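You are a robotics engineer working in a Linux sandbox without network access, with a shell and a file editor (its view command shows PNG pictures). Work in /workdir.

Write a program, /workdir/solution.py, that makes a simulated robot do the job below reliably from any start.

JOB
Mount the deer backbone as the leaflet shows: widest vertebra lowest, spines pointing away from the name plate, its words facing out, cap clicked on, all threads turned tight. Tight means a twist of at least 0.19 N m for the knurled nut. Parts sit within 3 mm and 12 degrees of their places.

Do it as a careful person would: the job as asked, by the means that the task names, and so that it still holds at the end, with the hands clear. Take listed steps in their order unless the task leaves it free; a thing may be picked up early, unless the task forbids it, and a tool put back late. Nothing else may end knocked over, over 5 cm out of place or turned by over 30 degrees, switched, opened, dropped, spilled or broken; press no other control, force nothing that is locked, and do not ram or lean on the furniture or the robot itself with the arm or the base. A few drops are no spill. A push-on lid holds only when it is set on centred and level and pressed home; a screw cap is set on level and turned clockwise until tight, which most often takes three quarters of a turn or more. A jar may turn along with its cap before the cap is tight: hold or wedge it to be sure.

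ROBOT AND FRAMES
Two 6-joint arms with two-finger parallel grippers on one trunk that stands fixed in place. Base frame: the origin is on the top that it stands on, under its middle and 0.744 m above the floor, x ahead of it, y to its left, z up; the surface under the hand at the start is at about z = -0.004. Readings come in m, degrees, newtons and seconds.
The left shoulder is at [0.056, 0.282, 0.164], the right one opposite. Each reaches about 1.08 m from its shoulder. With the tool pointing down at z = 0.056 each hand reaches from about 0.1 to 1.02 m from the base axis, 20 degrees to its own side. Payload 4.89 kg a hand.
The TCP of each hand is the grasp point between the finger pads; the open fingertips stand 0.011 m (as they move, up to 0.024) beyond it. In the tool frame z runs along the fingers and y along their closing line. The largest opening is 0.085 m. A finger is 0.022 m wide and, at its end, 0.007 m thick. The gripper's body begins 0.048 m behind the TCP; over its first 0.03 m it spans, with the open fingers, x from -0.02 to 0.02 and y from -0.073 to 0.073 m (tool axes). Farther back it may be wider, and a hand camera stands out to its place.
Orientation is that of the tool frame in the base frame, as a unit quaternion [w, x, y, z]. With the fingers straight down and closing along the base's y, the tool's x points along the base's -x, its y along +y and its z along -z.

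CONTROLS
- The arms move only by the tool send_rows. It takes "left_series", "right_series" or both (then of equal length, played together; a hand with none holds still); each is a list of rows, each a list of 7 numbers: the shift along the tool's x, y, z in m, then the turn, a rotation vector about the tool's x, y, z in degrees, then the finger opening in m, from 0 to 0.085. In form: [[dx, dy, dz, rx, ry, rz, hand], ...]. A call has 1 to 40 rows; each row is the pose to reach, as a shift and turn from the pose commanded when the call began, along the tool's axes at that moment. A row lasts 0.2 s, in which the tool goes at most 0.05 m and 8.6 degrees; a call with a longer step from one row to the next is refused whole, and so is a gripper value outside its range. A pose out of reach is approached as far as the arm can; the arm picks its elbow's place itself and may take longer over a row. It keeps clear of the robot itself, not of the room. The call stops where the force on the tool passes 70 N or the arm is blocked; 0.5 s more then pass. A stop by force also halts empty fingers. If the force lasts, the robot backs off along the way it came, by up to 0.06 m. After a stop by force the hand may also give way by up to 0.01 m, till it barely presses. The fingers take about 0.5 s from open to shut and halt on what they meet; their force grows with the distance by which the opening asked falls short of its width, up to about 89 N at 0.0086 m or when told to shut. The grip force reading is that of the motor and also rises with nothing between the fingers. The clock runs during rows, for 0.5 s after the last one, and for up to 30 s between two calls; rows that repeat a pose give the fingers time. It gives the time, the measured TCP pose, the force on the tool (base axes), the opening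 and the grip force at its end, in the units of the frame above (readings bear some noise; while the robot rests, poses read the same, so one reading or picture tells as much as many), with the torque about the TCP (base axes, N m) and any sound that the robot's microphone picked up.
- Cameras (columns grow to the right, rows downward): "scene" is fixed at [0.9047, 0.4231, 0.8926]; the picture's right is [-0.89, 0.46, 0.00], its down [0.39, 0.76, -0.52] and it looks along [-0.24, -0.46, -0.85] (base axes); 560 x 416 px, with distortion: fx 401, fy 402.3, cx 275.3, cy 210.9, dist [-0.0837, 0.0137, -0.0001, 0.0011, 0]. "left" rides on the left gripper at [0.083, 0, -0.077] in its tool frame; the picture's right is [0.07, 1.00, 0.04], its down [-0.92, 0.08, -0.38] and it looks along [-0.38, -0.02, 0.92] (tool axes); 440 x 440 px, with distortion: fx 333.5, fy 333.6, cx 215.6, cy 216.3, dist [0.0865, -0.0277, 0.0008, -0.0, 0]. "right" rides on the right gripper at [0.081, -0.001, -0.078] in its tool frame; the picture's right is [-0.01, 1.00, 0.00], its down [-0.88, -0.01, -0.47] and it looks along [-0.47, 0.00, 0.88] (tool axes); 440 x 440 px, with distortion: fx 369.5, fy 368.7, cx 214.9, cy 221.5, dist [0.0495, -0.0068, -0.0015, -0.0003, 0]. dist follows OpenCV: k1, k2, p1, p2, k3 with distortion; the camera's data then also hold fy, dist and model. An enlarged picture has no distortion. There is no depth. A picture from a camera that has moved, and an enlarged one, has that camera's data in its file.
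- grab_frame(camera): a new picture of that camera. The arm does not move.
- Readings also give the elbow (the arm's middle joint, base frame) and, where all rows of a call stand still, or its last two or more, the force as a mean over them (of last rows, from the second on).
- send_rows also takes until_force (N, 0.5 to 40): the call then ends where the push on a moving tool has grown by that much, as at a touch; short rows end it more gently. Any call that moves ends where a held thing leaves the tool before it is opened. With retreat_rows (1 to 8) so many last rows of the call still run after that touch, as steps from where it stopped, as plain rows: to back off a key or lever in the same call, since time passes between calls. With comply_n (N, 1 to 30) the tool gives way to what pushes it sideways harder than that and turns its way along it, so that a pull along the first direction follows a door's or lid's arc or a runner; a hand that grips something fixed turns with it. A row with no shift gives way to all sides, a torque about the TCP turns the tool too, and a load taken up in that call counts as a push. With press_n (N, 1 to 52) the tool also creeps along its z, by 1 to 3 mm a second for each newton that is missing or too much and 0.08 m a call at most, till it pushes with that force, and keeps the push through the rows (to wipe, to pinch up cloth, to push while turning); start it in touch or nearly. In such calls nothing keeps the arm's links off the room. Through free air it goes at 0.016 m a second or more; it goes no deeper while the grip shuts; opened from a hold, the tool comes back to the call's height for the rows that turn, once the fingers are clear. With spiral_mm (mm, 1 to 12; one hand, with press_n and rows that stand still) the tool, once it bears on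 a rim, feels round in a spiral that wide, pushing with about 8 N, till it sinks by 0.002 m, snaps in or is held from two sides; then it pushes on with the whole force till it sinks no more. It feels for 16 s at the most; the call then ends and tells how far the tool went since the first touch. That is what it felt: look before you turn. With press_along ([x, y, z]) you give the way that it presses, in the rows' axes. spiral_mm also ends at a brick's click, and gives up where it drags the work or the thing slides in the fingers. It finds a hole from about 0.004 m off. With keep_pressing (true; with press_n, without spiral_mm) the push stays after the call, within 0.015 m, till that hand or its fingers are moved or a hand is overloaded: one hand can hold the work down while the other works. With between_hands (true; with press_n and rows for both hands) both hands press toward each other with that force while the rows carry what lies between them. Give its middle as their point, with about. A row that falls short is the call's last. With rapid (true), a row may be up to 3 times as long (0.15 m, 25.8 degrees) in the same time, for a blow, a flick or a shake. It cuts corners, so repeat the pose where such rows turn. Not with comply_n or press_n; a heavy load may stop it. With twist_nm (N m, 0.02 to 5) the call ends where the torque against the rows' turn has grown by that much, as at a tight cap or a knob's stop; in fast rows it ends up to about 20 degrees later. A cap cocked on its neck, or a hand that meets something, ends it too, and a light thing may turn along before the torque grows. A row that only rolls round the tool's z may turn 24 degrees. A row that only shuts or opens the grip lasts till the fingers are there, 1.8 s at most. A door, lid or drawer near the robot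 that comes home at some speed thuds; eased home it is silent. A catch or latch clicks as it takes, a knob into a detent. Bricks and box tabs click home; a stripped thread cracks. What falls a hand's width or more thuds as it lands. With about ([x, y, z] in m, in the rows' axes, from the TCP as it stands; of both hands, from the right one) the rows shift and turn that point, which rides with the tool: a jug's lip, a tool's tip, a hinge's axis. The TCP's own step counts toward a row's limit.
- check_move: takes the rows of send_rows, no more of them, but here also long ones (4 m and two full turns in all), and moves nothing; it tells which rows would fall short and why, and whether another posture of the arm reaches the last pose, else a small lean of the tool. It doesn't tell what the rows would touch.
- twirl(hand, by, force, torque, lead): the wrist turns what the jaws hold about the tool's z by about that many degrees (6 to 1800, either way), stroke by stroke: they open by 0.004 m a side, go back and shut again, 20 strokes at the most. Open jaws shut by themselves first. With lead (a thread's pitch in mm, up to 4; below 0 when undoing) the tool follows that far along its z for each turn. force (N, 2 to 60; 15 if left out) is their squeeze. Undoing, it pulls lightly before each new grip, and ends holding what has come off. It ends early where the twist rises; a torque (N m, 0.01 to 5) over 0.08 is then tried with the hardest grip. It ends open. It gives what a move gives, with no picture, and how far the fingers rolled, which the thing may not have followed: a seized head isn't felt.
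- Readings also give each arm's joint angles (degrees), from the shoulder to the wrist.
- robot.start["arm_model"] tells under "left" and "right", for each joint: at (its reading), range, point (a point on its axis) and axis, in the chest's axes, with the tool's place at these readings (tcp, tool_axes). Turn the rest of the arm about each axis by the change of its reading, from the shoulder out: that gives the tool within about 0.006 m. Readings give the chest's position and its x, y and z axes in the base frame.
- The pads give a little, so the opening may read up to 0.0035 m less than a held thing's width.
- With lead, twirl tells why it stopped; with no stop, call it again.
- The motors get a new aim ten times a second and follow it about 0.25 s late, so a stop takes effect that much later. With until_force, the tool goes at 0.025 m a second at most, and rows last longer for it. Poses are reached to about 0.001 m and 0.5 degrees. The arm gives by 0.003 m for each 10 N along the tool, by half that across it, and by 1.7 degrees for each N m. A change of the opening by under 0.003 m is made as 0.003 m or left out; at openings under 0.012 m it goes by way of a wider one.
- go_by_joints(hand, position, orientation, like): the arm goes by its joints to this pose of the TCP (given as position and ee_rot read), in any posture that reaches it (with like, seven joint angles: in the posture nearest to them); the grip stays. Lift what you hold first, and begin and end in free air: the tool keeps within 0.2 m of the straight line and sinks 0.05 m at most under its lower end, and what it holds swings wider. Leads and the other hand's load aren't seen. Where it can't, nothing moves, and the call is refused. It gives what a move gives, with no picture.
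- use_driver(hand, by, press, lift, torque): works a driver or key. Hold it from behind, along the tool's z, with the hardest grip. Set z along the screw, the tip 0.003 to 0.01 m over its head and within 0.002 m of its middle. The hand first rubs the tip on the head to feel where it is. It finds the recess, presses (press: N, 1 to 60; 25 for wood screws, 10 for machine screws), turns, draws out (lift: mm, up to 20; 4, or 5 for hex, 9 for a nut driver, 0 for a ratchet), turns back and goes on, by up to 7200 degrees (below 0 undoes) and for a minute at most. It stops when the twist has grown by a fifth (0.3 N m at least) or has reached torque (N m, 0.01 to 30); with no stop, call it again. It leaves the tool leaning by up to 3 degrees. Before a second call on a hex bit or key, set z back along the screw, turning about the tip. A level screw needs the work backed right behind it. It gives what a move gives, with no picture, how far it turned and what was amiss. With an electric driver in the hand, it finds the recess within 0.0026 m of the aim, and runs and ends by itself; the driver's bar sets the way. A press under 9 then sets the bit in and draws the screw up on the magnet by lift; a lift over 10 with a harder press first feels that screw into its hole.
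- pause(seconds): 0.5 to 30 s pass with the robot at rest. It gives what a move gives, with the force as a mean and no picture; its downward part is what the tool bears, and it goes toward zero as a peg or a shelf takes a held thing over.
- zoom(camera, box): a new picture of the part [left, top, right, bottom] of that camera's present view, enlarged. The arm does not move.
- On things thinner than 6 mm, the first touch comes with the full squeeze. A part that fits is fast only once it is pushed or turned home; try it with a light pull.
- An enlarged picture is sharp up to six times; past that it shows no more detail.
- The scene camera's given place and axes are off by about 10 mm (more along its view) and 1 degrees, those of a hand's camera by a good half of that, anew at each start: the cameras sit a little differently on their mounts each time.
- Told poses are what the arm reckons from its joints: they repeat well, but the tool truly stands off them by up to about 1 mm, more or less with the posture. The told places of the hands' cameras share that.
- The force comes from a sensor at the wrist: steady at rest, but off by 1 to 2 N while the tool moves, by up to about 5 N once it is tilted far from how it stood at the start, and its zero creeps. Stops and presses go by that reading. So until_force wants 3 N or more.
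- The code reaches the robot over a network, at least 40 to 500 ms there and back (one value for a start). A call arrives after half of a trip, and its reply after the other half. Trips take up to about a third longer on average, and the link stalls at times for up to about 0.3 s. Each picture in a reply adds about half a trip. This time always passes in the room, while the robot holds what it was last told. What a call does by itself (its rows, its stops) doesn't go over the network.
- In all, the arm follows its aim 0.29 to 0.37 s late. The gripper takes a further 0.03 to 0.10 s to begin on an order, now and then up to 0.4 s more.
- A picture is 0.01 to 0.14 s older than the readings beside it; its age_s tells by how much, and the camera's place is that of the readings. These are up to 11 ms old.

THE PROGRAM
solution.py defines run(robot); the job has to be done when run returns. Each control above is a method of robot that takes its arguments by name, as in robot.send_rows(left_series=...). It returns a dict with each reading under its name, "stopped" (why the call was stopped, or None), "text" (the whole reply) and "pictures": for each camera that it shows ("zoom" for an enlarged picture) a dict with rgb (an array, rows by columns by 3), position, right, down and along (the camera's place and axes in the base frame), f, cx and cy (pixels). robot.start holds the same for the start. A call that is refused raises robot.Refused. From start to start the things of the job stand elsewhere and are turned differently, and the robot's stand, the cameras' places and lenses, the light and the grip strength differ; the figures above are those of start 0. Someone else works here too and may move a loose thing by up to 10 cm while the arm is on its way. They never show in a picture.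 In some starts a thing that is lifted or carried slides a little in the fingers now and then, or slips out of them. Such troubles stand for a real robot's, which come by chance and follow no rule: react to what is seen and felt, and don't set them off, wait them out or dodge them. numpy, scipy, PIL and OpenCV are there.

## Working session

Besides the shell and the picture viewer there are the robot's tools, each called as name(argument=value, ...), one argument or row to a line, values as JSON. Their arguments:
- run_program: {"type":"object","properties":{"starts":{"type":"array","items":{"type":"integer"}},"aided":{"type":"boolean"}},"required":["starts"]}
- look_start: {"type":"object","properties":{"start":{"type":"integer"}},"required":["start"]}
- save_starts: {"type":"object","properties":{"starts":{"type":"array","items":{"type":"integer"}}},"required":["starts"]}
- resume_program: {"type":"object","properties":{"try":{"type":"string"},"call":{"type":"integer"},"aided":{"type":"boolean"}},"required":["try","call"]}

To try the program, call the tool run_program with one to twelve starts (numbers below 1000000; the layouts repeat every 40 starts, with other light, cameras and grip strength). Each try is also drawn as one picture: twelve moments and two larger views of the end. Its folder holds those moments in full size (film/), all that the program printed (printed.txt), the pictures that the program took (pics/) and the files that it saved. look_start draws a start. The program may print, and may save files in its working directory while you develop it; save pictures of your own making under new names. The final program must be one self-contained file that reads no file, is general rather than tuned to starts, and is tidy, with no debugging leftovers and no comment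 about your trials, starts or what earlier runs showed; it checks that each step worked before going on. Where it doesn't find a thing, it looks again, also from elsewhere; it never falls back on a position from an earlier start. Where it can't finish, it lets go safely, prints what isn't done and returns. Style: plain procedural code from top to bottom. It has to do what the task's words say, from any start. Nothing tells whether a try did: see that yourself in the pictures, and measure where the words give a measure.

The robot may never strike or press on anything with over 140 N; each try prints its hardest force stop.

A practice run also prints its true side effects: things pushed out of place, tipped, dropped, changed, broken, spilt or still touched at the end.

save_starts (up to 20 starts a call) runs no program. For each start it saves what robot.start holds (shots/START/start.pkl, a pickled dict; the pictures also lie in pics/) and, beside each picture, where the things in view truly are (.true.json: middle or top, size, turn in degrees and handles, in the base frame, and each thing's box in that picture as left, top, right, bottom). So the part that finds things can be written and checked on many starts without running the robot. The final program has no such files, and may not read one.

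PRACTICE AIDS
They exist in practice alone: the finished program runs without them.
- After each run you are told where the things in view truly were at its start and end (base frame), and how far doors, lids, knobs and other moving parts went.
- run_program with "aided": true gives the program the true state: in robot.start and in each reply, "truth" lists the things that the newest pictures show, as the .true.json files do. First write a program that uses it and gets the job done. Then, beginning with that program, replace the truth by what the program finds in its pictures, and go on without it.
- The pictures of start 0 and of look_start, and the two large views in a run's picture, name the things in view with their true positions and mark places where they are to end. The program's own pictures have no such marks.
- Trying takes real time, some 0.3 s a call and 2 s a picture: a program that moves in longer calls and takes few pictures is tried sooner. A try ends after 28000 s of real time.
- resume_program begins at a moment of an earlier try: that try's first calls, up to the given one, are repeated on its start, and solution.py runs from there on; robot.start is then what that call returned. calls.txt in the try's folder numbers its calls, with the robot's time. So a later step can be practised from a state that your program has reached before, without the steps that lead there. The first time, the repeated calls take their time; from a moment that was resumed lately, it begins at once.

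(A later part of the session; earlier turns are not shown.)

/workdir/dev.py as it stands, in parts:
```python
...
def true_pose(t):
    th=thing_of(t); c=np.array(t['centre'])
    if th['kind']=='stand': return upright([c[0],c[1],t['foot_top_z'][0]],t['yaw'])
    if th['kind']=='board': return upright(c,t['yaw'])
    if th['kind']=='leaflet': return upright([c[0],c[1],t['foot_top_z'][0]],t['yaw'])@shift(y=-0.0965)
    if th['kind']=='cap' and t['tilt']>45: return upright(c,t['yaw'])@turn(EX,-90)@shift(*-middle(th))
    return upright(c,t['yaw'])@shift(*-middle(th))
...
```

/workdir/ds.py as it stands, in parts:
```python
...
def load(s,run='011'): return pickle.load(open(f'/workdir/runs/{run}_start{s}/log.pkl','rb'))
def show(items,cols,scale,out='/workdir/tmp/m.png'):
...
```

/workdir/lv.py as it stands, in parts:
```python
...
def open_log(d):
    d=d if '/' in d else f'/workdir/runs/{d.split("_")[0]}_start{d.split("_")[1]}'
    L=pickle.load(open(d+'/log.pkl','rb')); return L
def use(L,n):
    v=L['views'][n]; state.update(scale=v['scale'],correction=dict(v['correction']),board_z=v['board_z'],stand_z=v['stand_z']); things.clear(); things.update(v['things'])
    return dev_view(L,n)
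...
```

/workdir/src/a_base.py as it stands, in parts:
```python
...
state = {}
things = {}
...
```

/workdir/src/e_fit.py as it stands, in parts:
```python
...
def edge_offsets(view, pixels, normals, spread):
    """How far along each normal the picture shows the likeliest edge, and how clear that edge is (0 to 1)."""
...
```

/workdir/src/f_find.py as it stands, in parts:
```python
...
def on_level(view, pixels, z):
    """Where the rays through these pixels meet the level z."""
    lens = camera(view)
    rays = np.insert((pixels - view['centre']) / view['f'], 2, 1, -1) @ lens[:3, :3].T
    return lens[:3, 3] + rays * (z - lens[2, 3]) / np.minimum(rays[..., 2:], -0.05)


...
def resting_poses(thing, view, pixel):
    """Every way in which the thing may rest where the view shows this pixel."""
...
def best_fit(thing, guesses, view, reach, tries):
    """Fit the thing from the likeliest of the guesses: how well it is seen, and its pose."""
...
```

```bash
cd /workdir && awk '/try_mounting name plate/{f=1} f' runs/017_start48/log.txt | grep -v "  recognise \| fit stand \[[0-9]*, [0-9]*, " | cut -c1-200 | head -110
```

```text
  398.8 c161 try_mounting name plate
  398.8 c161   make_plan name plate
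  398.8 c161     = make_plan {cost=0.2654 hand=right grasp={pose=<0.0 -5.4 33.7 y-90.0 l155.0> width=0.0549 gap=0.0679 cost=0.0000 final=True} spin=0} cpu 0.0
  398.8 c161   look_closely right name plate -137.8158
  403.6 c162     . r 14  <465.0 49.3 173.4 y-92.8 l172.0> g85.0/85.1 G 0.0 F [0.6, 0.5, 0.5] Q -0.01   {'stops so far': 1}
  403.6 c163       = recognise [] cpu 0.2
  403.6 c163     TROUBLE the name plate is not where it was
  403.6 c163   TROUBLE the name plate is not where it was
  403.6 c163 try_mounting name plate
  403.6 c163   search name plate
  407.9 c164     . r 11  <359.3 -285.5 384.3 y-127.3 l179.9> g85.0/85.1 G 0.1 F [0.5, -0.2, 0.0] Q 0.0   {'stops so far': 1}
  411.2 c165     . l 11  <470.6 31.0 391.2 y80.2 l158.1> g85.0/85.1 G 0.1 F [-0.2, -0.1, 0.8] Q -0.04   {'stops so far': 1}
  411.2 c166     scan view102 [0.4727, 0.0772, 0.0057] [name plate]
  411.2 c167         = recognise [[0.9122 holder3 <489.7 95.6 6.3 y-57.1 l0.0>]] cpu 1.3
  411.2 c168         = recognise [[0.9187 holder3 <489.7 95.6 6.3 y-57.1 l0.0>]] cpu 0.8
  411.2 c169         = recognise [[0.6901 nut3 <327.4 233.9 5.4 y-1.9 l0.0>]] cpu 0.9
  411.2 c170         = recognise [] cpu 0.7
  411.2 c171         = recognise [[0.9127 holder3 <489.7 95.6 6.3 y-57.1 l0.0>]] cpu 0.9
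  411.2 c172         = recognise [] cpu 1.0
  411.2 c173         = recognise [] cpu 0.7
  411.2 c173       = scan None cpu 6.5
  426.6 c174     . l 5  <327.9 135.3 391.7 y99.9 l158.3> g85.0/85.1 G 0.1 F [0.4, -0.4, -0.2] Q -0.01   {'stops so far': 1}
  426.6 c175     scan view110 [0.3148, 0.1794, 0.0057] [name plate]
  426.6 c176         = recognise [[0.9209 holder3 <489.7 96.6 5.5 y122.9 l0.0>]] cpu 1.2
  426.6 c177         = recognise [[0.9196 holder3 <489.6 96.6 5.5 y-57.1 l0.0>]] cpu 1.0
  426.6 c178         = recognise [[0.9223 holder3 <489.6 96.6 5.5 y122.9 l0.0>]] cpu 1.0
  426.6 c179         = recognise [] cpu 0.8
  426.6 c180         = recognise [] cpu 0.9
  426.6 c181         = recognise [] cpu 0.8
  426.6 c181       = scan None cpu 5.7
  441.8 c182     . r 5  <388.5 -425.4 384.6 y-152.7 l179.8> g85.0/85.1 G 0.0 F [-0.1, 0.5, 0.3] Q -0.02   {'stops so far': 1}
  444.2 c183     . l 7  <449.2 -98.0 390.6 y60.1 l158.0> g85.0/85.1 G 0.2 F [-0.6, -0.2, -0.2] Q -0.06   {'stops so far': 1}
  444.2 c184     scan view117 [0.4666, -0.0558, 0.0057] [name plate]
  444.2 c185         = recognise [[0.7549 holder3 <489.2 95.7 5.0 y122.9 l0.0>]] cpu 0.9
  444.2 c186         = recognise [[0.7526 holder3 <489.2 95.6 5.0 y-57.1 l0.0>]] cpu 0.8
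  444.2 c187         = recognise [] cpu 0.8
  444.2 c188         = recognise [] cpu 0.8
  444.2 c189         = recognise [] cpu 0.9
  444.2 c190         = recognise [] cpu 1.3
  444.2 c190       = scan None cpu 5.7
  461.8 c191     . l 23  <560.7 -205.2 390.4 y-140.2 l167.9> g85.0/85.1 G 0.0 F [-0.5, 0.5, 0.4] Q 0.03   {'stops so far': 1}
  464.9 c192     . l 10  <604.4 -247.5 391.5 y-80.0 l157.9> g85.0/85.1 G 0.1 F [0.1, 0.2, 0.6] Q 0.02   {'stops so far': 1}
  464.9 c193     scan view124 [0.6184, -0.2911, 0.0057] [name plate]
  464.9 c194         = recognise [] cpu 1.1
  464.9 c195         = recognise [] cpu 0.7
  464.9 c196         = recognise [] cpu 0.8
  464.9 c197         = recognise [] cpu 1.3
  464.9 c198         = recognise [] cpu 0.8
  464.9 c199         = recognise [] cpu 0.7
  464.9 c199       = scan None cpu 5.5
  477.8 c200     . l 9  <440.3 15.8 283.4 y-117.1 l173.9> g85.0/85.1 G 0.1 F [-0.1, -1.0, 0.5] Q 0.01   {'stops so far': 1}
  477.8 c201     scan view131 [0.4881, 0.0969, 0.009] [name plate]
  477.8 c202         = recognise [[0.8603 plate3 <474.9 73.6 7.4 y-48.1 l0.0>] [0.7700 holder3 <489.0 96.0 5.1 y-57.1 l0.0>]] cpu 0.9
  477.8 c202       = scan None cpu 0.9
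  477.8 c202     = search [view102 view110 view117 view124 ..] cpu 25.2
  477.8 c202   make_plan name plate
  477.8 c202     = make_plan {cost=0.2654 hand=right grasp={pose=<0.0 -5.4 33.7 y-90.0 l155.0> width=0.0549 gap=0.0679 cost=0.0000 final=True} spin=0} cpu 0.0
  477.8 c202   look_closely right name plate -138.1232
  482.6 c203     . l 8  <360.5 285.8 384.9 y-81.5 l179.8> g85.0/85.1 G 0.1 F [0.1, 0.0, 0.1] Q 0.02   {'stops so far': 1}
  486.4 c204     . r 14  <449.0 59.3 172.7 y-137.9 l172.1> g85.0/85.1 G 0.1 F [0.6, -0.8, 0.7] Q -0.01   {'stops so far': 1}
  486.4 c205       = recognise [[0.9259 plate3 <475.5 73.8 5.7 y-47.9 l0.0>]] cpu 0.2
  486.4 c205     = look_closely view133 cpu 0.5
  486.4 c205   make_plan name plate
  486.4 c205     = make_plan {cost=0.2654 hand=right grasp={pose=<0.0 -5.4 33.7 y-90.0 l155.0> width=0.0549 gap=0.0679 cost=0.0000 final=True} spin=0} cpu 0.0
  486.4 c205   pick_up right name plate {pose=<0.0 -5.4 33.7 y-90.0 l155.0> width=0.0549 gap=0.0679 cost=0.0000 final=True} view133
  489.2 c206     . r 4  <471.2 70.3 99.9 y-137.9 l154.8> g67.9/68.3 G 0.0 F [1.3, 0.2, 1.5] Q -0.01   {'stops so far': 1}
  489.2 c207     fit name plate [133, 134] <475.5 73.8 5.7 y-47.9 l0.0> -> <475.5 73.7 5.3 y-48.0 l0.9> [0.89 0.76]
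  489.2 c207     fit name plate [133, 134] <475.7 73.8 5.2 y-48.0 l0.0> -> <475.8 73.9 5.4 y-47.9 l0.0> [0.9  0.74]
  491.6 c208     . r 4  <472.3 70.3 74.0 y-137.9 l155.0> g67.9/68.3 G 0.0 F [0.7, 0.3, 1.2] Q -0.05   {'stops so far': 1}
  494.2 c209     . r 8 {'until_force': 4} <472.4 70.5 44.2 y-138.1 l155.1> g67.9/68.3 G 0.0 F [1.0, 0.2, 1.2] Q -0.04   {'stops so far': 1}
  496.1 c210     . r 4 {'until_force': 4} <471.2 70.2 39.0 y-137.9 l155.0> g67.9/68.3 G 0.1 F [1.3, -0.1, 1.3] Q 0.0   {'stops so far': 1}
  496.1 c210     measure_hold right name plate <8.9 -0.2 32.9 y-90.0 l155.0>
  496.1 c211       fit name plate [135] <8.9 -0.2 32.9 y-90.0 l155.0> -> <8.6 -0.1 33.0 y-90.4 l155.7> [0.75]
  496.1 c211       fit name plate [135] <8.6 -0.1 33.0 y-90.4 l155.7> -> <8.6 -0.1 33.0 y-90.4 l155.7> [0.75]
  496.1 c211       = measure_hold <8.6 -0.1 33.0 y-90.4 l155.7> cpu 0.1
  498.1 c212     . r 1  <471.2 70.2 39.4 y-137.9 l155.0> g49.9/55.2 G 16.9 F [0.7, 0.4, 1.1] Q -0.05   {'stops so far': 1}
  499.9 c213     . r 4  <472.3 69.8 99.3 y-138.0 l155.0> g49.9/55.2 G 17.0 F [0.8, 0.7, 0.4] Q -0.09   {'stops so far': 1}
  499.9 c213     = pick_up <8.6 0.1 33.0 y-90.4 l155.7> cpu 0.3
  499.9 c213   insert right name plate {pose=<0.0 -5.4 33.7 y-90.0 l155.0> width=0.0549 gap=0.0679 cost=0.0000 final=True} <8.6 0.1 33.0 y-90.4 l155.7> 0
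  499.9 c213     line_up right name plate <8.6 0.1 33.0 y-90.4 l155.7> 0
  504.4 c214       . r 16  <322.4 46.5 88.8 y-30.1 l155.8> g49.9/55.2 G 16.9 F [1.2, 0.3, 0.0] Q 0.05   {'stops so far': 1}
  504.4 c214       measure_hold right name plate <8.6 0.1 33.0 y-90.4 l155.7>
  504.4 c215         fit name plate [136] <8.6 0.1 33.0 y-90.4 l155.7> -> <8.7 0.0 33.5 y-89.2 l155.9> [0.69]
  504.4 c215         fit name plate [136] <8.7 0.0 33.5 y-89.2 l155.9> -> <8.7 0.0 33.5 y-89.2 l155.9> [0.7]
  504.4 c215         = measure_hold <8.7 0.0 33.5 y-89.2 l155.9> cpu 0.0
  504.4 c215       measure_stand right [0.3134, 0.0521, 0.0334] 0.0500 [[name plate <317.4 49.5 54.7 y58.7 l0.8>]]
  504.4 c217         fit stand [137, 138] <278.9 71.7 6.0 y60.4 l0.0> -> <278.6 72.2 5.9 y60.3 l0.0> [0.57 0.7 ]
  504.4 c217         fit stand [137] <278.6 72.2 5.9 y60.3 l0.0> -> <278.7 72.0 6.0 y60.4 l0.0> [0.58]
  504.4 c217         = measure_stand None cpu 0.1
  504.4 c217       = line_up [<318.4 49.9 67.5 y-28.7 l155.9> <8.7 0.0 33.5 y-89.2 l155.9>] cpu 0.4
  504.4 c217     thread right name plate {pose=<0.0 -5.4 33.7 y-90.0 l155.0> width=0.0549 gap=0.0679 cost=0.0000 final=True} <8.7 0.0 33.5 y-89.2 l155.9> <318.4 49.9 67.5 y-28.7 l155.9>
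  507.3 c218       . r 1  <319.1 49.9 79.0 y-28.6 l155.8> g49.9/55.2 G 16.8 F [0.5, -0.5, 0.2] Q 0.0   {'stops so far': 1}
  508.8 c219       . r 2  <318.5 48.8 70.0 y-28.6 l155.8> g49.9/55.2 G 17.2 F [0.8, 0.2, -0.1] Q 0.05   {'stops so far': 1}
  510.0 c220       . r 1  <318.1 50.6 69.7 y-28.6 l155.8> g49.9/55.2 G 16.5 F [1.1, 0.0, -0.5] Q 0.04   {'stops so far': 1}
  511.2 c221       . r 1  <318.1 50.6 69.7 y-28.6 l155.8> g49.9/55.2 G 16.4 F [0.9, -0.6, -0.5] Q -0.01   {'stops so far': 1}
  512.4 c222       . r 1  <318.9 49.8 69.6 y-28.6 l155.8> g49.9/55.2 G 17.1 F [0.9, 0.0, -0.4] Q 0.04   {'stops so far': 1}
  513.6 c223       . r 1  <318.9 49.8 69.6 y-28.6 l155.8> g49.9/55.2 G 17.4 F [1.0, 0.2, -0.2] Q 0.05   {'stops so far': 1}
  514.8 c224       . r 1  <317.9 49.6 70.3 y-28.6 l155.8> g49.9/55.2 G 17.2 F [0.6, 0.0, -0.4] Q 0.03   {'stops so far': 1}
  516.9 c225       . r 11 {'until_force': 3.5} <318.1 49.7 68.7 y-28.6 l155.8> g49.9/55.2 G 17.0 F [1.3, -0.1, 0.8] Q 0.04  stopped in row 6 (right hand): the force on the tool changed by as muc {'sto
  516.9 c225       measure_hold right name plate <8.7 0.0 33.5 y-89.2 l155.9>
  516.9 c226         fit name plate [139] <8.7 0.0 33.5 y-89.2 l155.9> -> <8.1 -0.0 33.6 y-89.5 l156.0> [0.72]
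  516.9 c226         fit name plate [139] <8.1 -0.0 33.6 y-89.5 l156.0> -> <8.1 -0.0 33.7 y-89.5 l155.9> [0.71]
  516.9 c226         = measure_hold <8.1 -0.0 33.7 y-89.5 l155.9> cpu 0.0
  516.9 c226       = thread False cpu 0.1
  519.4 c227     . r 5  <317.7 49.6 87.5 y-28.6 l155.8> g49.9/55.2 G 17.2 F [0.3, 0.1, -1.3] Q -0.01   {'stops so far': 1}
  519.4 c227     line_up right name plate <8.7 0.0 33.5 y-89.2 l155.9> 0
  521.0 c228       . r 2  <323.2 47.7 89.4 y-28.8 l156.2> g49.9/55.2 G 17.3 F [0.6, 0.2, -0.8] Q 0.03   {'stops so far': 1}
  521.0 c228       measure_hold right name plate <8.7 0.0 33.5 y-89.2 l155.9>
  521.0 c229         fit name plate [140] <8.7 0.0 33.5 y-89.2 l155.9> -> <7.9 -0.5 33.8 y-89.3 l156.0> [0.7]
  521.0 c229         fit name plate [140] <7.9 -0.5 33.8 y-89.3 l156.0> -> <7.9 -0.5 33.8 y-89.3 l155.9> [0.7]
```

```bash
cd /workdir && awk '/ c227 /{f=1} f' runs/017_start48/log.txt | grep "= line_up\|= measure_hold\|until_force': [35]\|= thread\|TROUBLE\|= make_plan\|= pick_up\|is_seated\|fit stand \[[0-9]*\] " | sed 's/{.stops so far.*//; s/stopped in row \([0-9]*\).*/STOP \1/; s/  */ /g' | cut -c1-170 | head -70; export OMP_NUM_THREADS=1; python lv.py 017_48 101 133 136 137 139 143 147 151
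```

```text
 521.0 c229 = measure_hold <7.9 -0.5 33.8 y-89.3 l155.9> cpu 0.0
 521.0 c231 fit stand [141] <278.4 72.4 6.1 y60.4 l0.0> -> <278.4 72.3 6.2 y60.4 l0.0> [0.57]
 521.0 c231 = line_up [<318.6 49.4 67.7 y-28.8 l155.9> <7.9 -0.5 33.8 y-89.3 l155.9>] cpu 0.3
 528.8 c235 . r 11 {'until_force': 3.5} <319.2 49.4 67.2 y-29.0 l155.8> g49.9/55.2 G 17.0 F [0.3, 0.2, 0.5] Q -0.03 STOP 7
 528.8 c236 = measure_hold <8.0 -0.2 33.7 y-89.5 l156.8> cpu 0.0
 528.8 c236 = thread False cpu 0.1
 533.1 c239 = measure_hold <7.8 0.3 34.3 y-90.0 l156.6> cpu 0.0
 533.1 c241 fit stand [145] <278.3 72.1 5.8 y60.4 l0.0> -> <278.4 71.9 5.9 y60.5 l0.0> [0.56]
 533.1 c241 = line_up [<318.6 49.2 67.9 y-29.5 l156.6> <7.8 0.3 34.3 y-90.0 l156.6>] cpu 0.4
 545.5 c249 . r 11 {'until_force': 3.5} <317.6 50.1 68.6 y-29.3 l156.4> g49.9/55.2 G 16.8 F [0.8, 0.5, 0.7] Q 0.04 STOP 6
 545.5 c250 = measure_hold <7.8 0.1 33.7 y-89.5 l156.0> cpu 0.1
 545.5 c250 = thread False cpu 0.1
 549.7 c253 = measure_hold <8.0 -0.1 33.4 y-89.2 l156.0> cpu 0.0
 549.7 c255 fit stand [149] <278.3 72.3 6.1 y60.4 l0.0> -> <278.3 72.2 6.1 y60.5 l0.0> [0.61]
 549.7 c255 = line_up [<318.5 49.9 67.3 y-28.6 l156.0> <8.0 -0.1 33.4 y-89.2 l156.0>] cpu 0.4
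 562.4 c263 . r 11 {'until_force': 3.5} <319.4 49.6 67.7 y-28.4 l156.1> g49.9/55.2 G 17.3 F [0.7, 0.0, 0.2] Q -0.08 STOP 7
 562.4 c264 = measure_hold <8.1 -0.2 33.5 y-89.3 l156.5> cpu 0.0
 562.4 c264 = thread False cpu 0.1
 566.5 c267 = measure_hold <8.3 -0.3 33.7 y-89.4 l155.9> cpu 0.1
 566.5 c269 fit stand [153] <278.6 72.5 6.0 y60.4 l0.0> -> <278.7 72.2 6.1 y60.5 l0.0> [0.55]
 566.5 c269 = line_up [<318.7 49.6 67.7 y-28.9 l155.9> <8.3 -0.3 33.7 y-89.4 l155.9>] cpu 0.4
 578.9 c277 . r 11 {'until_force': 3.5} <319.3 50.4 67.8 y-29.1 l155.8> g49.9/55.2 G 16.6 F [0.6, -0.1, 0.5] Q 0.06 STOP 6
 578.9 c278 = measure_hold <8.0 0.1 33.3 y-89.4 l156.0> cpu 0.1
 578.9 c278 = thread False cpu 0.1
 583.0 c281 = measure_hold <8.5 -0.1 33.7 y-89.4 l155.9> cpu 0.0
 583.0 c283 fit stand [157] <278.5 72.2 6.0 y60.4 l0.0> -> <278.5 72.1 6.1 y60.4 l0.0> [0.59]
 583.0 c283 = line_up [<318.4 49.7 67.7 y-28.9 l155.9> <8.5 -0.1 33.7 y-89.4 l155.9>] cpu 0.4
 595.7 c291 . r 11 {'until_force': 3.5} <318.7 49.1 67.1 y-29.1 l155.8> g49.9/55.2 G 16.8 F [1.8, 0.8, -0.7] Q 0.01 STOP 7
 595.7 c292 = measure_hold <8.3 -0.0 33.4 y-89.3 l157.0> cpu 0.1
 595.7 c292 = thread False cpu 0.1
 598.5 c293 TROUBLE the name plate would not go on
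 608.0 c297 TROUBLE the name plate would not go on
 787.1 c414 = make_plan {cost=2.0965 hand=right grasp={pose=<0.0 -5.4 33.7 y-90.0 l155.0> width=0.0549 gap=0.0679 cost=0.0000 final=True} spin=0} cpu 0.1
 799.0 c417 = make_plan {cost=2.0960 hand=right grasp={pose=<0.0 -5.4 33.7 y-90.0 l155.0> width=0.0549 gap=0.0679 cost=0.0000 final=True} spin=0} cpu 0.1
 809.6 c423 = measure_hold <9.1 -0.0 32.9 y-89.9 l156.1> cpu 0.1
 813.4 c425 = pick_up <9.1 -0.1 32.9 y-89.9 l156.1> cpu 0.4
 815.6 c427 = measure_hold <9.0 -0.1 33.2 y-89.2 l156.2> cpu 0.0
 815.6 c429 fit stand [263] <278.4 72.1 5.9 y60.5 l0.0> -> <278.5 72.0 6.0 y60.5 l0.0> [0.59]
 815.6 c429 = line_up [<317.7 50.3 67.4 y-28.6 l156.2> <9.0 -0.1 33.2 y-89.2 l156.2>] cpu 0.4
 822.1 c432 . r 11 {'until_force': 3.5} <318.4 50.3 67.0 y-29.0 l156.3> g49.9/55.2 G 19.8 F [0.3, 0.1, -1.1] Q -0.16 STOP 6
 822.1 c433 = measure_hold <8.9 -0.1 32.6 y-89.5 l157.1> cpu 0.1
 822.1 c433 = thread False cpu 0.1
 826.4 c436 = measure_hold <8.6 0.2 33.5 y-89.8 l157.0> cpu 0.1
 826.4 c438 fit stand [267] <278.3 72.2 6.0 y60.4 l0.0> -> <278.3 72.1 6.1 y60.5 l0.0> [0.59]
 826.4 c438 = line_up [<317.5 50.1 67.7 y-29.3 l157.0> <8.6 0.2 33.5 y-89.8 l157.0>] cpu 0.4
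 834.2 c441 . r 11 {'until_force': 3.5} <317.8 50.2 61.6 y-29.3 l156.8> g49.9/55.2 G 20.2 F [0.7, 0.8, 0.5] Q 0.07 
 836.0 c442 . r 4 {'until_force': 5} <318.0 50.4 61.1 y-29.3 l156.8> g49.9/55.2 G 20.7 F [0.9, 0.3, 1.4] Q 0.05 STOP 4
 836.0 c443 = measure_hold <8.8 0.3 33.4 y-89.3 l156.2> cpu 0.1
 838.2 c444 = thread True cpu 0.1
 839.7 c445 is_seated right name plate
 839.7 c446 = is_seated True cpu 0.1
```

View /workdir/tmp/m.png

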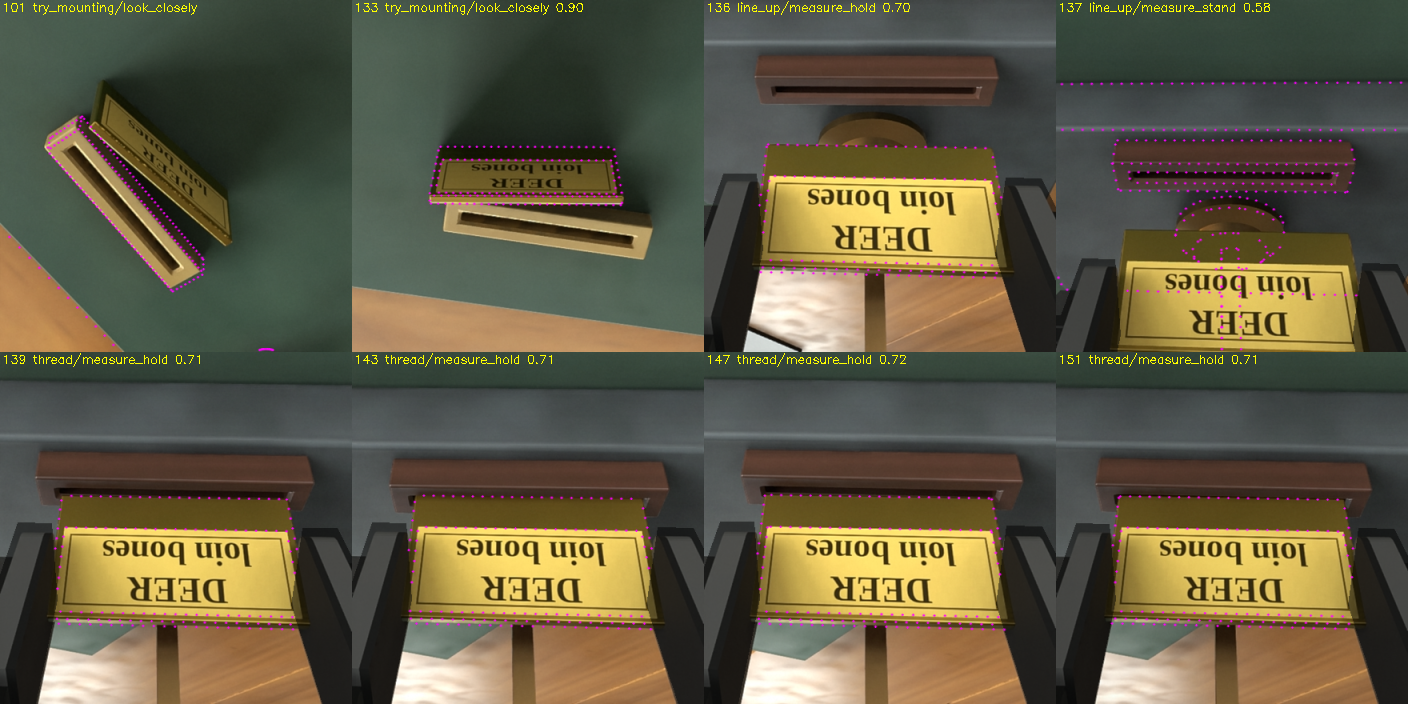

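```bash
cd /workdir && cat > lg.sh <<'E'
#!/bin/bash
# lg.sh RUN_START from_call to_call [grep -v pattern]
d=runs/${1%_*}_start${1#*_}; [ -d $d ] || d=$1
awk -v a=$2 -v b=$3 '{c=substr($2,2)+0} c>=a&&c<=b' $d/log.txt | grep -v "  recognise \| fit stand \[[0-9]*, [0-9]*, \|${4:-zzzz}" | sed "s/{.stops so far.*//; s/stopped in row \([0-9]*\) ([a-z]* hand): the force on the tool ch.*/STOP \1/; s/{pose=[^}]*}/{g}/; s/ cpu [0-9.]*$//; s/  */ /g; s/'until_force': /u/" | cut -c1-190
E
chmod +x lg.sh; grep -n "did not come along" runs/017_start52/log.txt | cut -c1-60; grep "not where" runs/017_start55/log.txt | head -1; for d in runs/016_* runs/017_*; do echo $d $(grep -B0 "  thread \|= thread" $d/log.txt 2>/dev/null | awk '$3=="thread"{n=$5} $3=="="{printf "%s%s ", substr(n,1,3), ($5=="True"?"+":"-")}'); done
```

```text
124:  278.0 c70      TROUBLE the nut did not come along
127:  281.4 c72    TROUBLE the nut did not come along
281:  480.8 c160     TROUBLE the name plate did not come alo
284:  484.5 c162   TROUBLE the name plate did not come along
  318.4 c114     TROUBLE the name plate is not where it was
runs/016_start0
runs/016_start13
runs/016_start2
runs/016_start3
runs/016_start4
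runs/016_start7
runs/017_start41
runs/017_start45 nam+
runs/017_start46 nam+
runs/017_start48 nam- nam- nam- nam- nam- nam- nam- nam+
runs/017_start49 nam+
runs/017_start50
runs/017_start51
runs/017_start52 nam- nam+
runs/017_start54 nam+
runs/017_start55 nam- nam+
runs/017_start56
runs/017_start59 nam+
```

```bash
cd /workdir && ./lg.sh 017_52 58 90 "fit \|measure_hold l\|measure_hold r\|refit"; echo; ./lg.sh 017_52 148 215 "fit \|measure_hold l\|measure_hold r\|refit\|= recognise \[\]"
```

```text
 237.8 c58 . l 7 <622.0 -194.3 369.1 y-80.1 l158.1> g85.0/85.1 G 0.1 F [0.9, 0.4, -1.5] Q -0.04 
 237.8 c59 scan view42 [0.6313, -0.2436, 0.0021] [vertebra 1 cork disc 1 vertebra 2 cork disc 2 ..]
 237.8 c60 = recognise [[0.6504 bone4 <804.5 -213.8 1.9 y-169.9 l0.0>] [0.5009 bone5 <803.7 -213.9 4.5 y-169.9 l0.0>] [0.4543 bone3 <804.6 -213.8 0.7 y-169.7 l0.0>]]
 237.8 c60 = scan None
 237.8 c60 = search [view19 view34 view42]
 237.8 c60 find_leaflet [view0 view2 view19 view34 ..] <311.3 -234.6 -4.0 y133.6 l0.0>
 237.8 c60 = find_leaflet <307.5 -229.3 -6.9 y133.4 l0.0>
 237.8 c60 = survey None
 237.8 c60 try_mounting nut
 237.8 c60 make_plan nut
 237.8 c60 = make_plan {cost=0.0006 hand=left grasp={g} spin=220}
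 237.8 c60 look_closely left nut 132.2264
 257.1 c61 . l 13 <323.6 57.0 123.2 y-140.2 l157.8> g85.0/85.1 G 0.1 F [0.7, 0.4, 0.4] Q -0.01 
 257.1 c62 = recognise [[0.6265 nut3 <285.3 26.0 1.9 y-1.0 l0.0>]]
 257.1 c62 = look_closely view44
 257.1 c62 make_plan nut
 257.1 c62 = make_plan {cost=0.0004 hand=left grasp={g} spin=220}
 257.1 c62 pick_up left nut {g} view44
 264.5 c63 . l 13 <285.5 25.7 88.2 y134.2 l179.9> g39.7/39.1 G 0.0 F [-0.1, 0.2, 0.2] Q 0.02 
 268.0 c65 . l 4 <285.6 25.5 63.0 y134.8 l179.9> g39.7/39.1 G 0.1 F [0.3, 1.2, 0.0] Q 0.02 
 270.9 c66 . l 8 {u4} <285.6 26.1 33.7 y134.8 l179.9> g39.7/39.1 G 0.1 F [-0.8, 0.6, -0.2] Q 0.01 
 272.9 c67 . l 4 {u4} <285.1 26.1 27.4 y134.7 l179.9> g39.7/39.1 G 0.1 F [0.4, 0.4, -1.1] Q 0.02 
 272.9 c68 = measure_hold <0.2 0.4 25.4 y134.6 l179.9>
 275.4 c69 . l 1 <285.2 26.1 27.5 y134.8 l179.8> g21.7/25.6 G 24.3 F [-0.2, 0.6, -1.1] Q 0.02 
 278.0 c70 . l 5 <284.9 26.2 88.0 y134.7 l179.6> g21.7/22.4 G 0.1 F [0.3, 0.7, 0.1] Q 0.0 stopped in row 5 (left hand): the held thing left the tool; the comman 
 278.0 c70 TROUBLE the nut did not come along
 279.6 c71 . l 1 <284.9 26.2 87.9 y134.7 l179.6> g39.7/40.5 G 0.1 F [0.2, 0.3, -0.4] Q 0.01 
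 281.4 c72 . l 3 <285.0 26.4 148.1 y134.7 l179.5> g39.7/40.5 G 0.0 F [0.1, 0.2, -0.8] Q 0.0 
 281.4 c72 TROUBLE the nut did not come along
 281.4 c72 try_mounting nut
 281.4 c72 search nut
 284.1 c73 . l 7 <322.9 -5.6 368.0 y139.8 l158.1> g85.0/85.1 G 0.0 F [-0.8, 0.2, 0.6] Q 0.0 
 284.1 c74 scan view47 [0.2849, 0.0262, 0.0021] [nut]
 284.1 c75 = recognise [[0.6393 nut3 <285.5 25.9 6.8 y-90.6 l4.8>]]
 284.1 c75 = scan None
 284.1 c75 = search [view47]
 284.1 c75 make_plan nut
 284.1 c75 = make_plan {cost=0.0013 hand=left grasp={g} spin=180}
 284.1 c75 look_closely left nut 135.7126
 293.2 c76 . l 14 <276.7 -23.6 129.8 y80.0 l158.1> g85.0/85.1 G 0.1 F [0.4, 0.6, 0.6] Q 0.04 
 293.2 c77 = recognise [[0.6196 nut3 <285.8 25.8 2.1 y-178.9 l4.4>]]
 293.2 c77 = look_closely view49
 293.2 c77 make_plan nut
 293.2 c77 = make_plan {cost=0.0010 hand=left grasp={g} spin=100}
 293.2 c77 pick_up left nut {g} view49
 298.4 c78 . l 10 <282.9 25.0 88.9 y142.7 l175.6> g39.7/39.5 G 0.0 F [-0.3, -0.2, -0.1] Q 0.02 
 301.6 c80 . l 4 <284.9 26.4 63.2 y144.6 l179.7> g39.7/39.5 G 0.1 F [-0.3, 0.4, -0.2] Q 0.02 
 304.5 c81 . l 8 {u4} <285.0 26.5 32.6 y144.6 l179.8> g39.7/39.5 G 0.0 F [0.2, 0.4, -0.2] Q 0.02 
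 306.5 c82 . l 4 {u4} <284.7 26.7 28.1 y144.6 l179.4> g39.7/39.5 G 0.0 F [-0.2, -0.2, -0.4] Q 0.02 
 306.5 c83 = measure_hold <-0.7 -0.4 26.4 y-104.0 l179.4>
 308.9 c84 . l 1 <284.7 26.7 28.2 y144.6 l179.4> g21.7/26.4 G 28.5 F [-0.3, 0.1, -0.1] Q 0.02 
 310.9 c85 . l 4 <285.3 26.2 88.0 y144.6 l179.8> g21.7/26.4 G 28.9 F [-0.4, -0.4, -0.8] Q 0.0 
 310.9 c85 = pick_up <-0.7 -0.0 26.4 y-104.0 l179.4>
 310.9 c85 set_aside left nut {g}
 313.1 c86 . l 3 <302.0 46.0 77.9 y135.1 l179.8> g21.7/26.4 G 28.6 F [0.2, 0.3, -0.7] Q 0.01 
 316.7 c87 . l 12 {u4} <302.3 45.8 32.4 y135.1 l179.9> g21.7/26.4 G 28.3 F [0.2, -0.4, -0.8] Q 0.0 
 319.6 c88 . l 29 {u3} <302.2 45.8 28.3 y135.1 l179.8> g21.7/26.4 G 29.0 F [-0.1, -0.3, 0.6] Q 0.0 STOP 9
 321.2 c89 . l 1 <302.2 45.8 28.2 y135.1 l179.9> g39.7/39.5 G 0.1 F [0.1, -0.3, 0.1] Q 0.01 
 323.0 c90 . l 3 <301.5 46.0 88.0 y135.1 l179.9> g39.7/39.5 G 0.1 F [-0.4, 0.2, -0.5] Q 0.0 
 323.0 c90 = set_aside None
 323.0 c90 TROUBLE TEST picked nut
 323.0 c90 try_mounting cap
 323.0 c90 make_plan cap
 323.0 c90 = make_plan {cost=3.5521 hand=right grasp={g} spin=300}
 323.0 c90 calibrate right

 458.3 c148 . l 29 {u3} <158.3 66.2 27.6 y180.0 l179.7> g9.2/14.1 G 32.1 F [0.2, 0.1, -0.8] Q 0.02 STOP 11
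 459.9 c149 . l 1 <158.3 66.2 27.5 y180.0 l179.7> g27.2/26.8 G 0.1 F [0.2, 0.0, -0.7] Q 0.02 
 461.8 c150 . l 3 <158.2 66.0 87.9 y180.0 l179.6> g27.2/27.2 G 0.1 F [-0.4, 0.1, -1.6] Q -0.01 
 461.8 c150 = set_aside None
 461.8 c150 TROUBLE TEST picked cap
 461.8 c150 try_mounting name plate
 461.8 c150 make_plan name plate
 461.8 c150 = make_plan {cost=0.3356 hand=left grasp={g} spin=0}
 461.8 c150 look_closely left name plate -133.0038
 464.6 c151 . l 7 <378.0 97.3 159.5 y-178.0 l171.9> g85.0/84.7 G 0.0 F [0.5, 0.5, -0.4] Q 0.0 
 464.6 c152 = recognise [[0.8101 plate3 <401.2 99.4 3.3 y-41.3 l0.0>]]
 464.6 c152 = look_closely view75
 464.6 c152 make_plan name plate
 464.6 c152 = make_plan {cost=0.3419 hand=left grasp={g} spin=0}
 464.6 c152 pick_up left name plate {g} view75
 468.6 c153 . l 8 <397.7 95.7 97.6 y-131.3 l154.8> g69.6/69.9 G 0.1 F [-0.3, 0.7, 0.1] Q -0.02 
 471.6 c155 . l 4 <397.9 95.6 72.4 y-131.2 l154.8> g69.6/69.9 G 0.2 F [-0.9, -0.3, 1.1] Q -0.01 
 474.4 c156 . l 8 {u4} <398.2 95.6 41.4 y-131.2 l154.8> g69.6/69.9 G 0.1 F [-0.5, 0.2, -0.6] Q -0.02 
 476.4 c157 . l 4 {u4} <398.1 95.8 36.3 y-131.6 l155.2> g69.6/69.9 G 0.1 F [-1.0, 0.7, 0.2] Q -0.06 
 476.4 c158 = measure_hold <9.1 -0.4 32.9 y-90.3 l155.7>
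 478.8 c159 . l 1 <398.2 95.7 36.7 y-131.6 l155.2> g51.6/57.2 G 32.4 F [-1.4, 0.2, 0.8] Q -0.06 
 480.8 c160 . l 5 <398.3 95.6 95.4 y-131.2 l154.8> g51.6/52.1 G 0.0 F [0.5, 0.8, 0.1] Q 0.01 stopped in row 5 (left hand): the held thing left the tool; the comman 
 480.8 c160 TROUBLE the name plate did not come along
 482.5 c161 . l 1 <398.5 95.7 95.4 y-131.2 l154.8> g69.6/69.9 G 0.1 F [-0.1, 0.3, 0.1] Q -0.01 
 484.5 c162 . l 4 <398.4 95.5 155.6 y-131.2 l154.8> g69.6/69.9 G 0.1 F [0.0, 0.8, -0.4] Q -0.02 
 484.5 c162 TROUBLE the name plate did not come along
 484.5 c162 try_mounting name plate
 484.5 c162 search name plate
 487.1 c163 . r 4 <359.7 -285.9 384.0 y117.3 l179.7> g27.2/27.2 G 0.0 F [-0.1, -0.3, 0.7] Q -0.01 
 489.9 c164 . l 8 <436.0 128.0 368.0 y-139.9 l158.0> g85.0/84.7 G 0.0 F [-0.2, -0.2, -0.4] Q -0.01 
 489.9 c165 scan view78 [0.3983, 0.0956, 0.0021] [name plate]
 489.9 c166 = recognise [[0.8144 holder3 <402.0 98.9 3.3 y138.7 l0.0>]]
 489.9 c167 = recognise [[0.8036 holder3 <401.8 98.7 2.3 y138.7 l0.0>]]
 489.9 c168 = recognise [[0.6084 nut3 <301.9 45.0 0.9 y3.4 l0.0>]]
 489.9 c169 = recognise [[0.7251 cap3 <149.9 65.9 8.4 y90.1 l87.9>]]
 489.9 c174 = scan None
 508.4 c175 . l 5 <259.4 143.9 368.1 y-160.0 l158.0> g85.0/84.7 G 0.0 F [0.7, 0.3, -0.2] Q -0.01 
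 508.4 c176 scan view88 [0.2123, 0.1263, 0.0021] [name plate]
 508.4 c182 = scan None
 522.0 c183 . l 7 <460.4 -26.6 367.9 y-140.3 l157.9> g85.0/84.7 G 0.1 F [0.2, 0.3, -1.3] Q 0.03 
 522.0 c184 scan view95 [0.4227, -0.0584, 0.0021] [name plate]
 522.0 c185 = recognise [[0.6454 holder3 <402.3 98.9 2.6 y-41.7 l0.0>]]
 522.0 c187 = scan None
 530.7 c188 . r 7 <177.5 -112.7 383.7 y162.3 l179.6> g27.2/27.2 G 0.1 F [0.8, 0.0, 0.9] Q 0.0 
 533.8 c189 . l 10 <624.5 -193.5 368.4 y-80.1 l158.1> g85.0/84.7 G 0.2 F [0.2, 0.4, -1.2] Q -0.01 
 533.8 c190 scan view99 [0.6332, -0.2431, 0.0021] [name plate]
 533.8 c196 = scan None
 550.4 c197 . l 22 <461.1 98.3 287.5 y120.1 l170.7> g85.0/84.7 G 0.0 F [-0.1, 0.6, -1.3] Q -0.01 
 553.0 c198 . l 7 <417.1 177.7 266.7 y78.7 l174.1> g85.0/84.7 G 0.1 F [-0.5, -0.1, -0.3] Q 0.0 
 553.0 c199 scan view106 [0.402, 0.0989, 0.0077] [name plate]
 553.0 c205 = scan None
 565.4 c206 . r 5 <296.3 -191.6 384.0 y137.2 l179.9> g27.2/27.2 G 0.0 F [0.3, -0.7, 0.8] Q -0.01 
 570.0 c207 . l 17 <325.7 72.9 265.9 y-161.1 l173.9> g85.0/84.7 G 0.0 F [1.0, 0.6, -0.3] Q 0.01 
 570.0 c208 scan view113 [0.402, 0.0989, 0.0077] [name plate]
 570.0 c209 = recognise [[0.8092 plate3 <401.6 99.2 2.5 y-41.9 l0.0>]]
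 570.0 c209 = scan None
 570.0 c209 = search [view78 view88 view95 view99 ..]
 570.0 c209 make_plan name plate
 570.0 c209 = make_plan {cost=1.8394 hand=left grasp={g} spin=0}
 570.0 c209 look_closely left name plate -131.9464
 575.7 c210 . l 4 <378.4 91.3 160.3 y-162.2 l172.0> g85.0/84.7 G 0.0 F [0.8, 0.0, -1.1] Q 0.0 
 575.7 c211 = recognise [[0.8334 plate3 <401.9 99.6 2.4 y-41.9 l0.0>]]
 575.7 c211 = look_closely view115
 575.7 c211 make_plan name plate
 575.7 c211 = make_plan {cost=1.8392 hand=left grasp={g} spin=0}
 575.7 c211 pick_up left name plate {g} view115
 579.4 c212 . l 6 <397.8 95.4 96.6 y-132.1 l154.9> g69.6/69.9 G 0.0 F [-0.1, 0.4, 0.4] Q -0.01 
 582.0 c214 . l 3 <398.1 95.2 73.4 y-131.6 l154.9> g69.6/69.9 G 0.0 F [-0.9, 0.7, 0.2] Q -0.07 
 584.8 c215 . l 8 {u4} <397.9 95.3 43.5 y-131.6 l154.9> g69.6/69.9 G 0.1 F [0.5, 0.7, 0.2] Q 0.01 
```

```bash
cd /workdir && cp -r src old/src5 && export OMP_NUM_THREADS=1 && nproc && cat > tmp/mkbench.py <<'E'
exec(open('/workdir/lv.py').read().split("if __name__")[0])
import os
B=[]
for d in sorted(glob.glob('runs/01[67]_*')):
    if not os.path.exists(d+'/log.pkl'): continue
    L=open_log(d)
    for n,v in enumerate(L['views']):
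        tag=v['tag'].split('/')[-1]
        if tag in('scan','search','look_closely') and v['stand_z'] and v['hand'] in v['stand_z']:
            B.append(dict(v,run=d[5:8]+'_'+d[14:],tag=tag,fixed=L['fixed']))
pickle.dump({'views':B},open('tmp/bench.pkl','wb')); print(len(B), sum(b['tag']=='search' for b in B))
E
python tmp/mkbench.py; cat > tmp/capb.py <<'E'
exec(open('/workdir/lv.py').read().split("if __name__")[0])
L=pickle.load(open('tmp/bench.pkl','rb'))
if len(sys.argv)>1: exec(open(sys.argv[1]).read())
m={'kind':'cap','rank':3}; pos=[];neg=[]
for n,v in enumerate(L['views']):
    if v['tag']=='search' or v['f']<500: continue
    v=use(L,n)
    caps=[t for t in v['truth'] or [] if 'acorn' in t['name']]
    mid=on_level(v,np.array([220.,220]),state['board_z']+0.007)
    d=np.linalg.norm((np.array(caps[0]['centre'])-mid)[:2]) if caps else 1
    if d<0.012 or (d>0.04 and n%3==0):
        things['cap']['pose']=None
        sc,pose=best_fit(m,resting_poses(m,v,np.array([220.,220.])),v,0.016,6)
        if d<0.012:
            tp=true_pose(caps[0]); pos.append((round(sc,2),v['run'],v['n'],round(np.degrees(np.linalg.norm(pose[:3,2]-tp[:3,2])))))
        else: neg.append((round(sc,2),v['run'],v['n']))
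    for k in('rgb','tones','cache','open'): v.pop(k)
print(len(pos),[(float(a),*b) for a,*b in sorted(pos)[:14]],np.mean([p[0] for p in pos]).round(2),'wrong',[(float(p[0]),*p[1:]) for p in pos if p[3]>25]); print(len(neg),[(float(a),*b) for a,*b in sorted(neg)[::-1][:6]])
E
time python tmp/capb.py
```

```text
1Traceback (most recent call last):
  File "/workdir/tmp/mkbench.py", line 10, in <module>
    B.append(dict(v,run=d[5:8]+'_'+d[14:],tag=tag,fixed=L['fixed']))
                                                        ~^^^^^^^^^
KeyError: 'fixed'
Traceback (most recent call last):
  File "/workdir/tmp/capb.py", line 2, in <module>
    L=pickle.load(open('tmp/bench.pkl','rb'))
                  ~~~~^^^^^^^^^^^^^^^^^^^^^^
FileNotFoundError: [Errno 2] No such file or directory: 'tmp/bench.pkl'

real	0m0.295s
user	0m0.257s
sys	0m0.036s
```

```bash
cd /workdir && export OMP_NUM_THREADS=1 && sed -i "s/L\['fixed'\]/L.get('fixed')/" tmp/mkbench.py && python tmp/mkbench.py && time python tmp/capb.py
```

```text
1804 229
37 [(0.22, '017_41', 33, 108), (0.33, '017_41', 96, 109), (0.36, '016_2', 25, 112), (0.41, '017_41', 77, 35), (0.51, '017_41', 58, 112), (0.56, '017_49', 28, 18), (0.59, '017_48', 108, 2), (0.59, '017_48', 215, 5), (0.59, '017_55', 81, 13), (0.59, '017_59', 28, 18), (0.61, '016_2', 54, 27), (0.61, '016_7', 45, 1), (0.66, '017_48', 34, 14), (0.67, '016_7', 185, 1)] 0.66 wrong [(0.36, '016_2', 25, 112), (0.61, '016_2', 54, 27), (0.22, '017_41', 33, 108), (0.51, '017_41', 58, 112), (0.41, '017_41', 77, 35), (0.33, '017_41', 96, 109), (0.84, '017_52', 29, 26), (0.72, '017_55', 74, 27)]
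494 [(0.49, '017_55', 47), (0.48, '016_0', 633), (0.47, '016_0', 522), (0.46, '016_7', 63), (0.46, '016_0', 738), (0.46, '016_0', 636)]
real	1m34.718s
user	1m30.097s
sys	0m4.546s
```

```bash
cd /workdir && export OMP_NUM_THREADS=1 && cat > tmp/t1.py <<'E'
exec(open('/workdir/lv.py').read().split("if __name__")[0])
L=pickle.load(open('tmp/bench.pkl','rb')); out=[]
for r,k in (('017_41',33),('017_41',96),('017_41',58),('016_2',25),('017_55',47),('016_0',633)):
    n=[i for i,v in enumerate(L['views']) if v['run']==r and v['n']==k][0]
    v=use(L,n); edge_offsets(v,np.array([[100.,100]]),np.array([[1.,0]]),2)
    c=v['rgb'][150:290,150:290]; f=cv2.GaussianBlur(c.astype(np.float32),(0,0),1); t=cv2.GaussianBlur(v['tones'],(0,0),1)[150:290,150:290]
    print(r,k,'noise %.2f'%v['cache']['noise'],np.median(c,(0,1)),np.median(np.abs(v['cache']['slopes'][0]),(0,1)))
    out.append((f'{r} {k}',cv2.resize(c,(440,440))))
    for ch in range(3):
        g=np.clip(128+(t[...,ch]-np.median(t[...,ch]))*(3,12,12)[ch],0,255).astype(np.uint8); out.append(('',cv2.resize(np.dstack([g]*3),(440,440))))
show(out,8,0.38)
E
python tmp/t1.py
```

```text
017_41 33 noise 0.34 [42. 49. 44.] [0.3  0.14 0.11]
017_41 96 noise 0.34 [47. 54. 49.] [0.29 0.14 0.1 ]
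017_41 58 noise 0.33 [50. 56. 53.] [0.29 0.14 0.1 ]
016_2 25 noise 0.57 [58. 67. 36.] [0.46 0.23 0.21]
017_55 47 noise 0.32 [123. 103.  89.] [0.31 0.12 0.1 ]
016_0 633 noise 0.24 [60. 73. 62.] [0.19 0.11 0.07]
```

View /workdir/tmp/m.png

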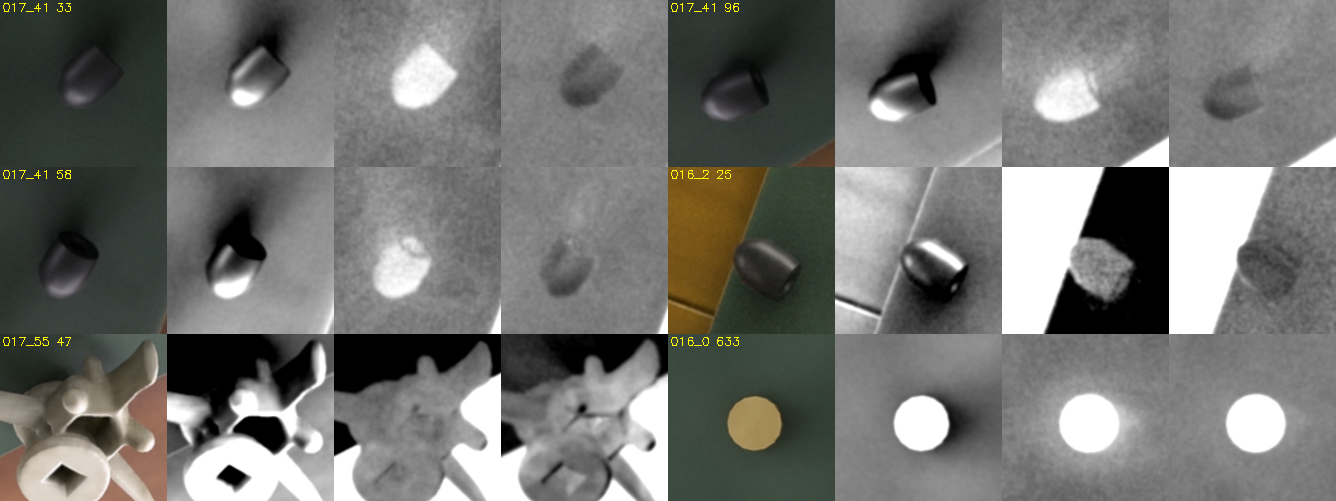

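```bash
cd /workdir && export OMP_NUM_THREADS=1 && sed -i 's/(d>0.04 and n%3==0)/(d>0.04 and n%NEG==1)/; s/^if len(sys.argv)>1: exec.*/NEG=1\nfor a in sys.argv[1:]: exec(open(a).read() if a.endswith(".py") else a)/' tmp/capb.py && cat > tmp/v1.py <<'E'
_dev=develop
def develop(v):
    _dev(v); v['tones']=v['tones']*np.float32(W); return v
E
for w in "1,2.5,2" "0.6,3,1.5" "1,5,2" "0.4,4,1.5" "0.7,6,3"; do echo $w; python tmp/capb.py "W=[$w]" tmp/v1.py | head -1 | sed "s/'//g"; done
```

```text
1,2.5,2
37 [(0.46, 016_2, 25, 21), (0.48, 016_2, 54, 110), (0.48, 017_41, 33, 3), (0.49, 017_41, 96, 28), (0.52, 017_41, 58, 111), (0.56, 017_41, 77, 0), (0.62, 017_48, 108, 1), (0.65, 017_49, 28, 18), (0.66, 017_48, 215, 3), (0.67, 017_55, 81, 10), (0.68, 017_59, 28, 5), (0.72, 016_7, 185, 1), (0.72, 017_50, 91, 4), (0.73, 017_55, 66, 0)] 0.72 wrong [(0.48, 016_2, 54, 110), (0.52, 017_41, 58, 111), (0.49, 017_41, 96, 28)]
0.6,3,1.5
37 [(0.47, 017_48, 108, 112), (0.48, 017_41, 58, 1), (0.5, 017_41, 96, 27), (0.52, 016_2, 25, 20), (0.62, 016_2, 54, 24), (0.63, 017_49, 28, 18), (0.64, 017_41, 33, 4), (0.68, 017_48, 215, 3), (0.69, 017_50, 91, 1), (0.71, 017_41, 77, 0), (0.71, 017_48, 82, 0), (0.73, 017_48, 34, 2), (0.74, 016_3, 26, 3), (0.74, 016_7, 185, 2)] 0.73 wrong [(0.5, 017_41, 96, 27), (0.47, 017_48, 108, 112)]
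1,5,2
37 [(0.49, 017_48, 108, 85), (0.52, 017_41, 58, 1), (0.54, 017_41, 96, 27), (0.55, 016_2, 25, 20), (0.65, 016_2, 54, 24), (0.66, 017_49, 28, 18), (0.68, 017_41, 33, 4), (0.72, 017_48, 215, 4), (0.73, 016_3, 26, 3), (0.73, 017_50, 91, 3), (0.74, 017_48, 82, 1), (0.75, 017_41, 77, 1), (0.76, 016_7, 185, 2), (0.76, 017_48, 34, 2)] 0.76 wrong [(0.54, 017_41, 96, 27), (0.49, 017_48, 108, 85)]
0.4,4,1.5
37 [(0.46, 017_41, 96, 25), (0.5, 017_41, 58, 42), (0.51, 017_48, 108, 112), (0.57, 016_2, 25, 20), (0.6, 016_2, 54, 22), (0.6, 017_49, 28, 18), (0.64, 017_50, 91, 4), (0.66, 017_48, 82, 2), (0.69, 017_41, 33, 4), (0.71, 017_55, 29, 16), (0.73, 016_3, 26, 6), (0.74, 016_7, 185, 2), (0.74, 017_48, 98, 1), (0.75, 017_41, 77, 1)] 0.74 wrong [(0.5, 017_41, 58, 42), (0.51, 017_48, 108, 112)]
0.7,6,3
37 [(0.5, 017_41, 96, 27), (0.52, 017_48, 108, 112), (0.59, 016_2, 25, 19), (0.59, 017_41, 58, 44), (0.62, 016_2, 54, 22), (0.62, 017_49, 28, 18), (0.66, 017_50, 91, 1), (0.68, 017_48, 82, 1), (0.7, 017_41, 33, 4), (0.74, 016_3, 26, 5), (0.75, 017_55, 29, 1), (0.76, 016_7, 185, 2), (0.76, 017_48, 98, 1), (0.76, 017_52, 72, 0)] 0.76 wrong [(0.59, 017_41, 58, 44), (0.5, 017_41, 96, 27), (0.52, 017_48, 108, 112)]
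```

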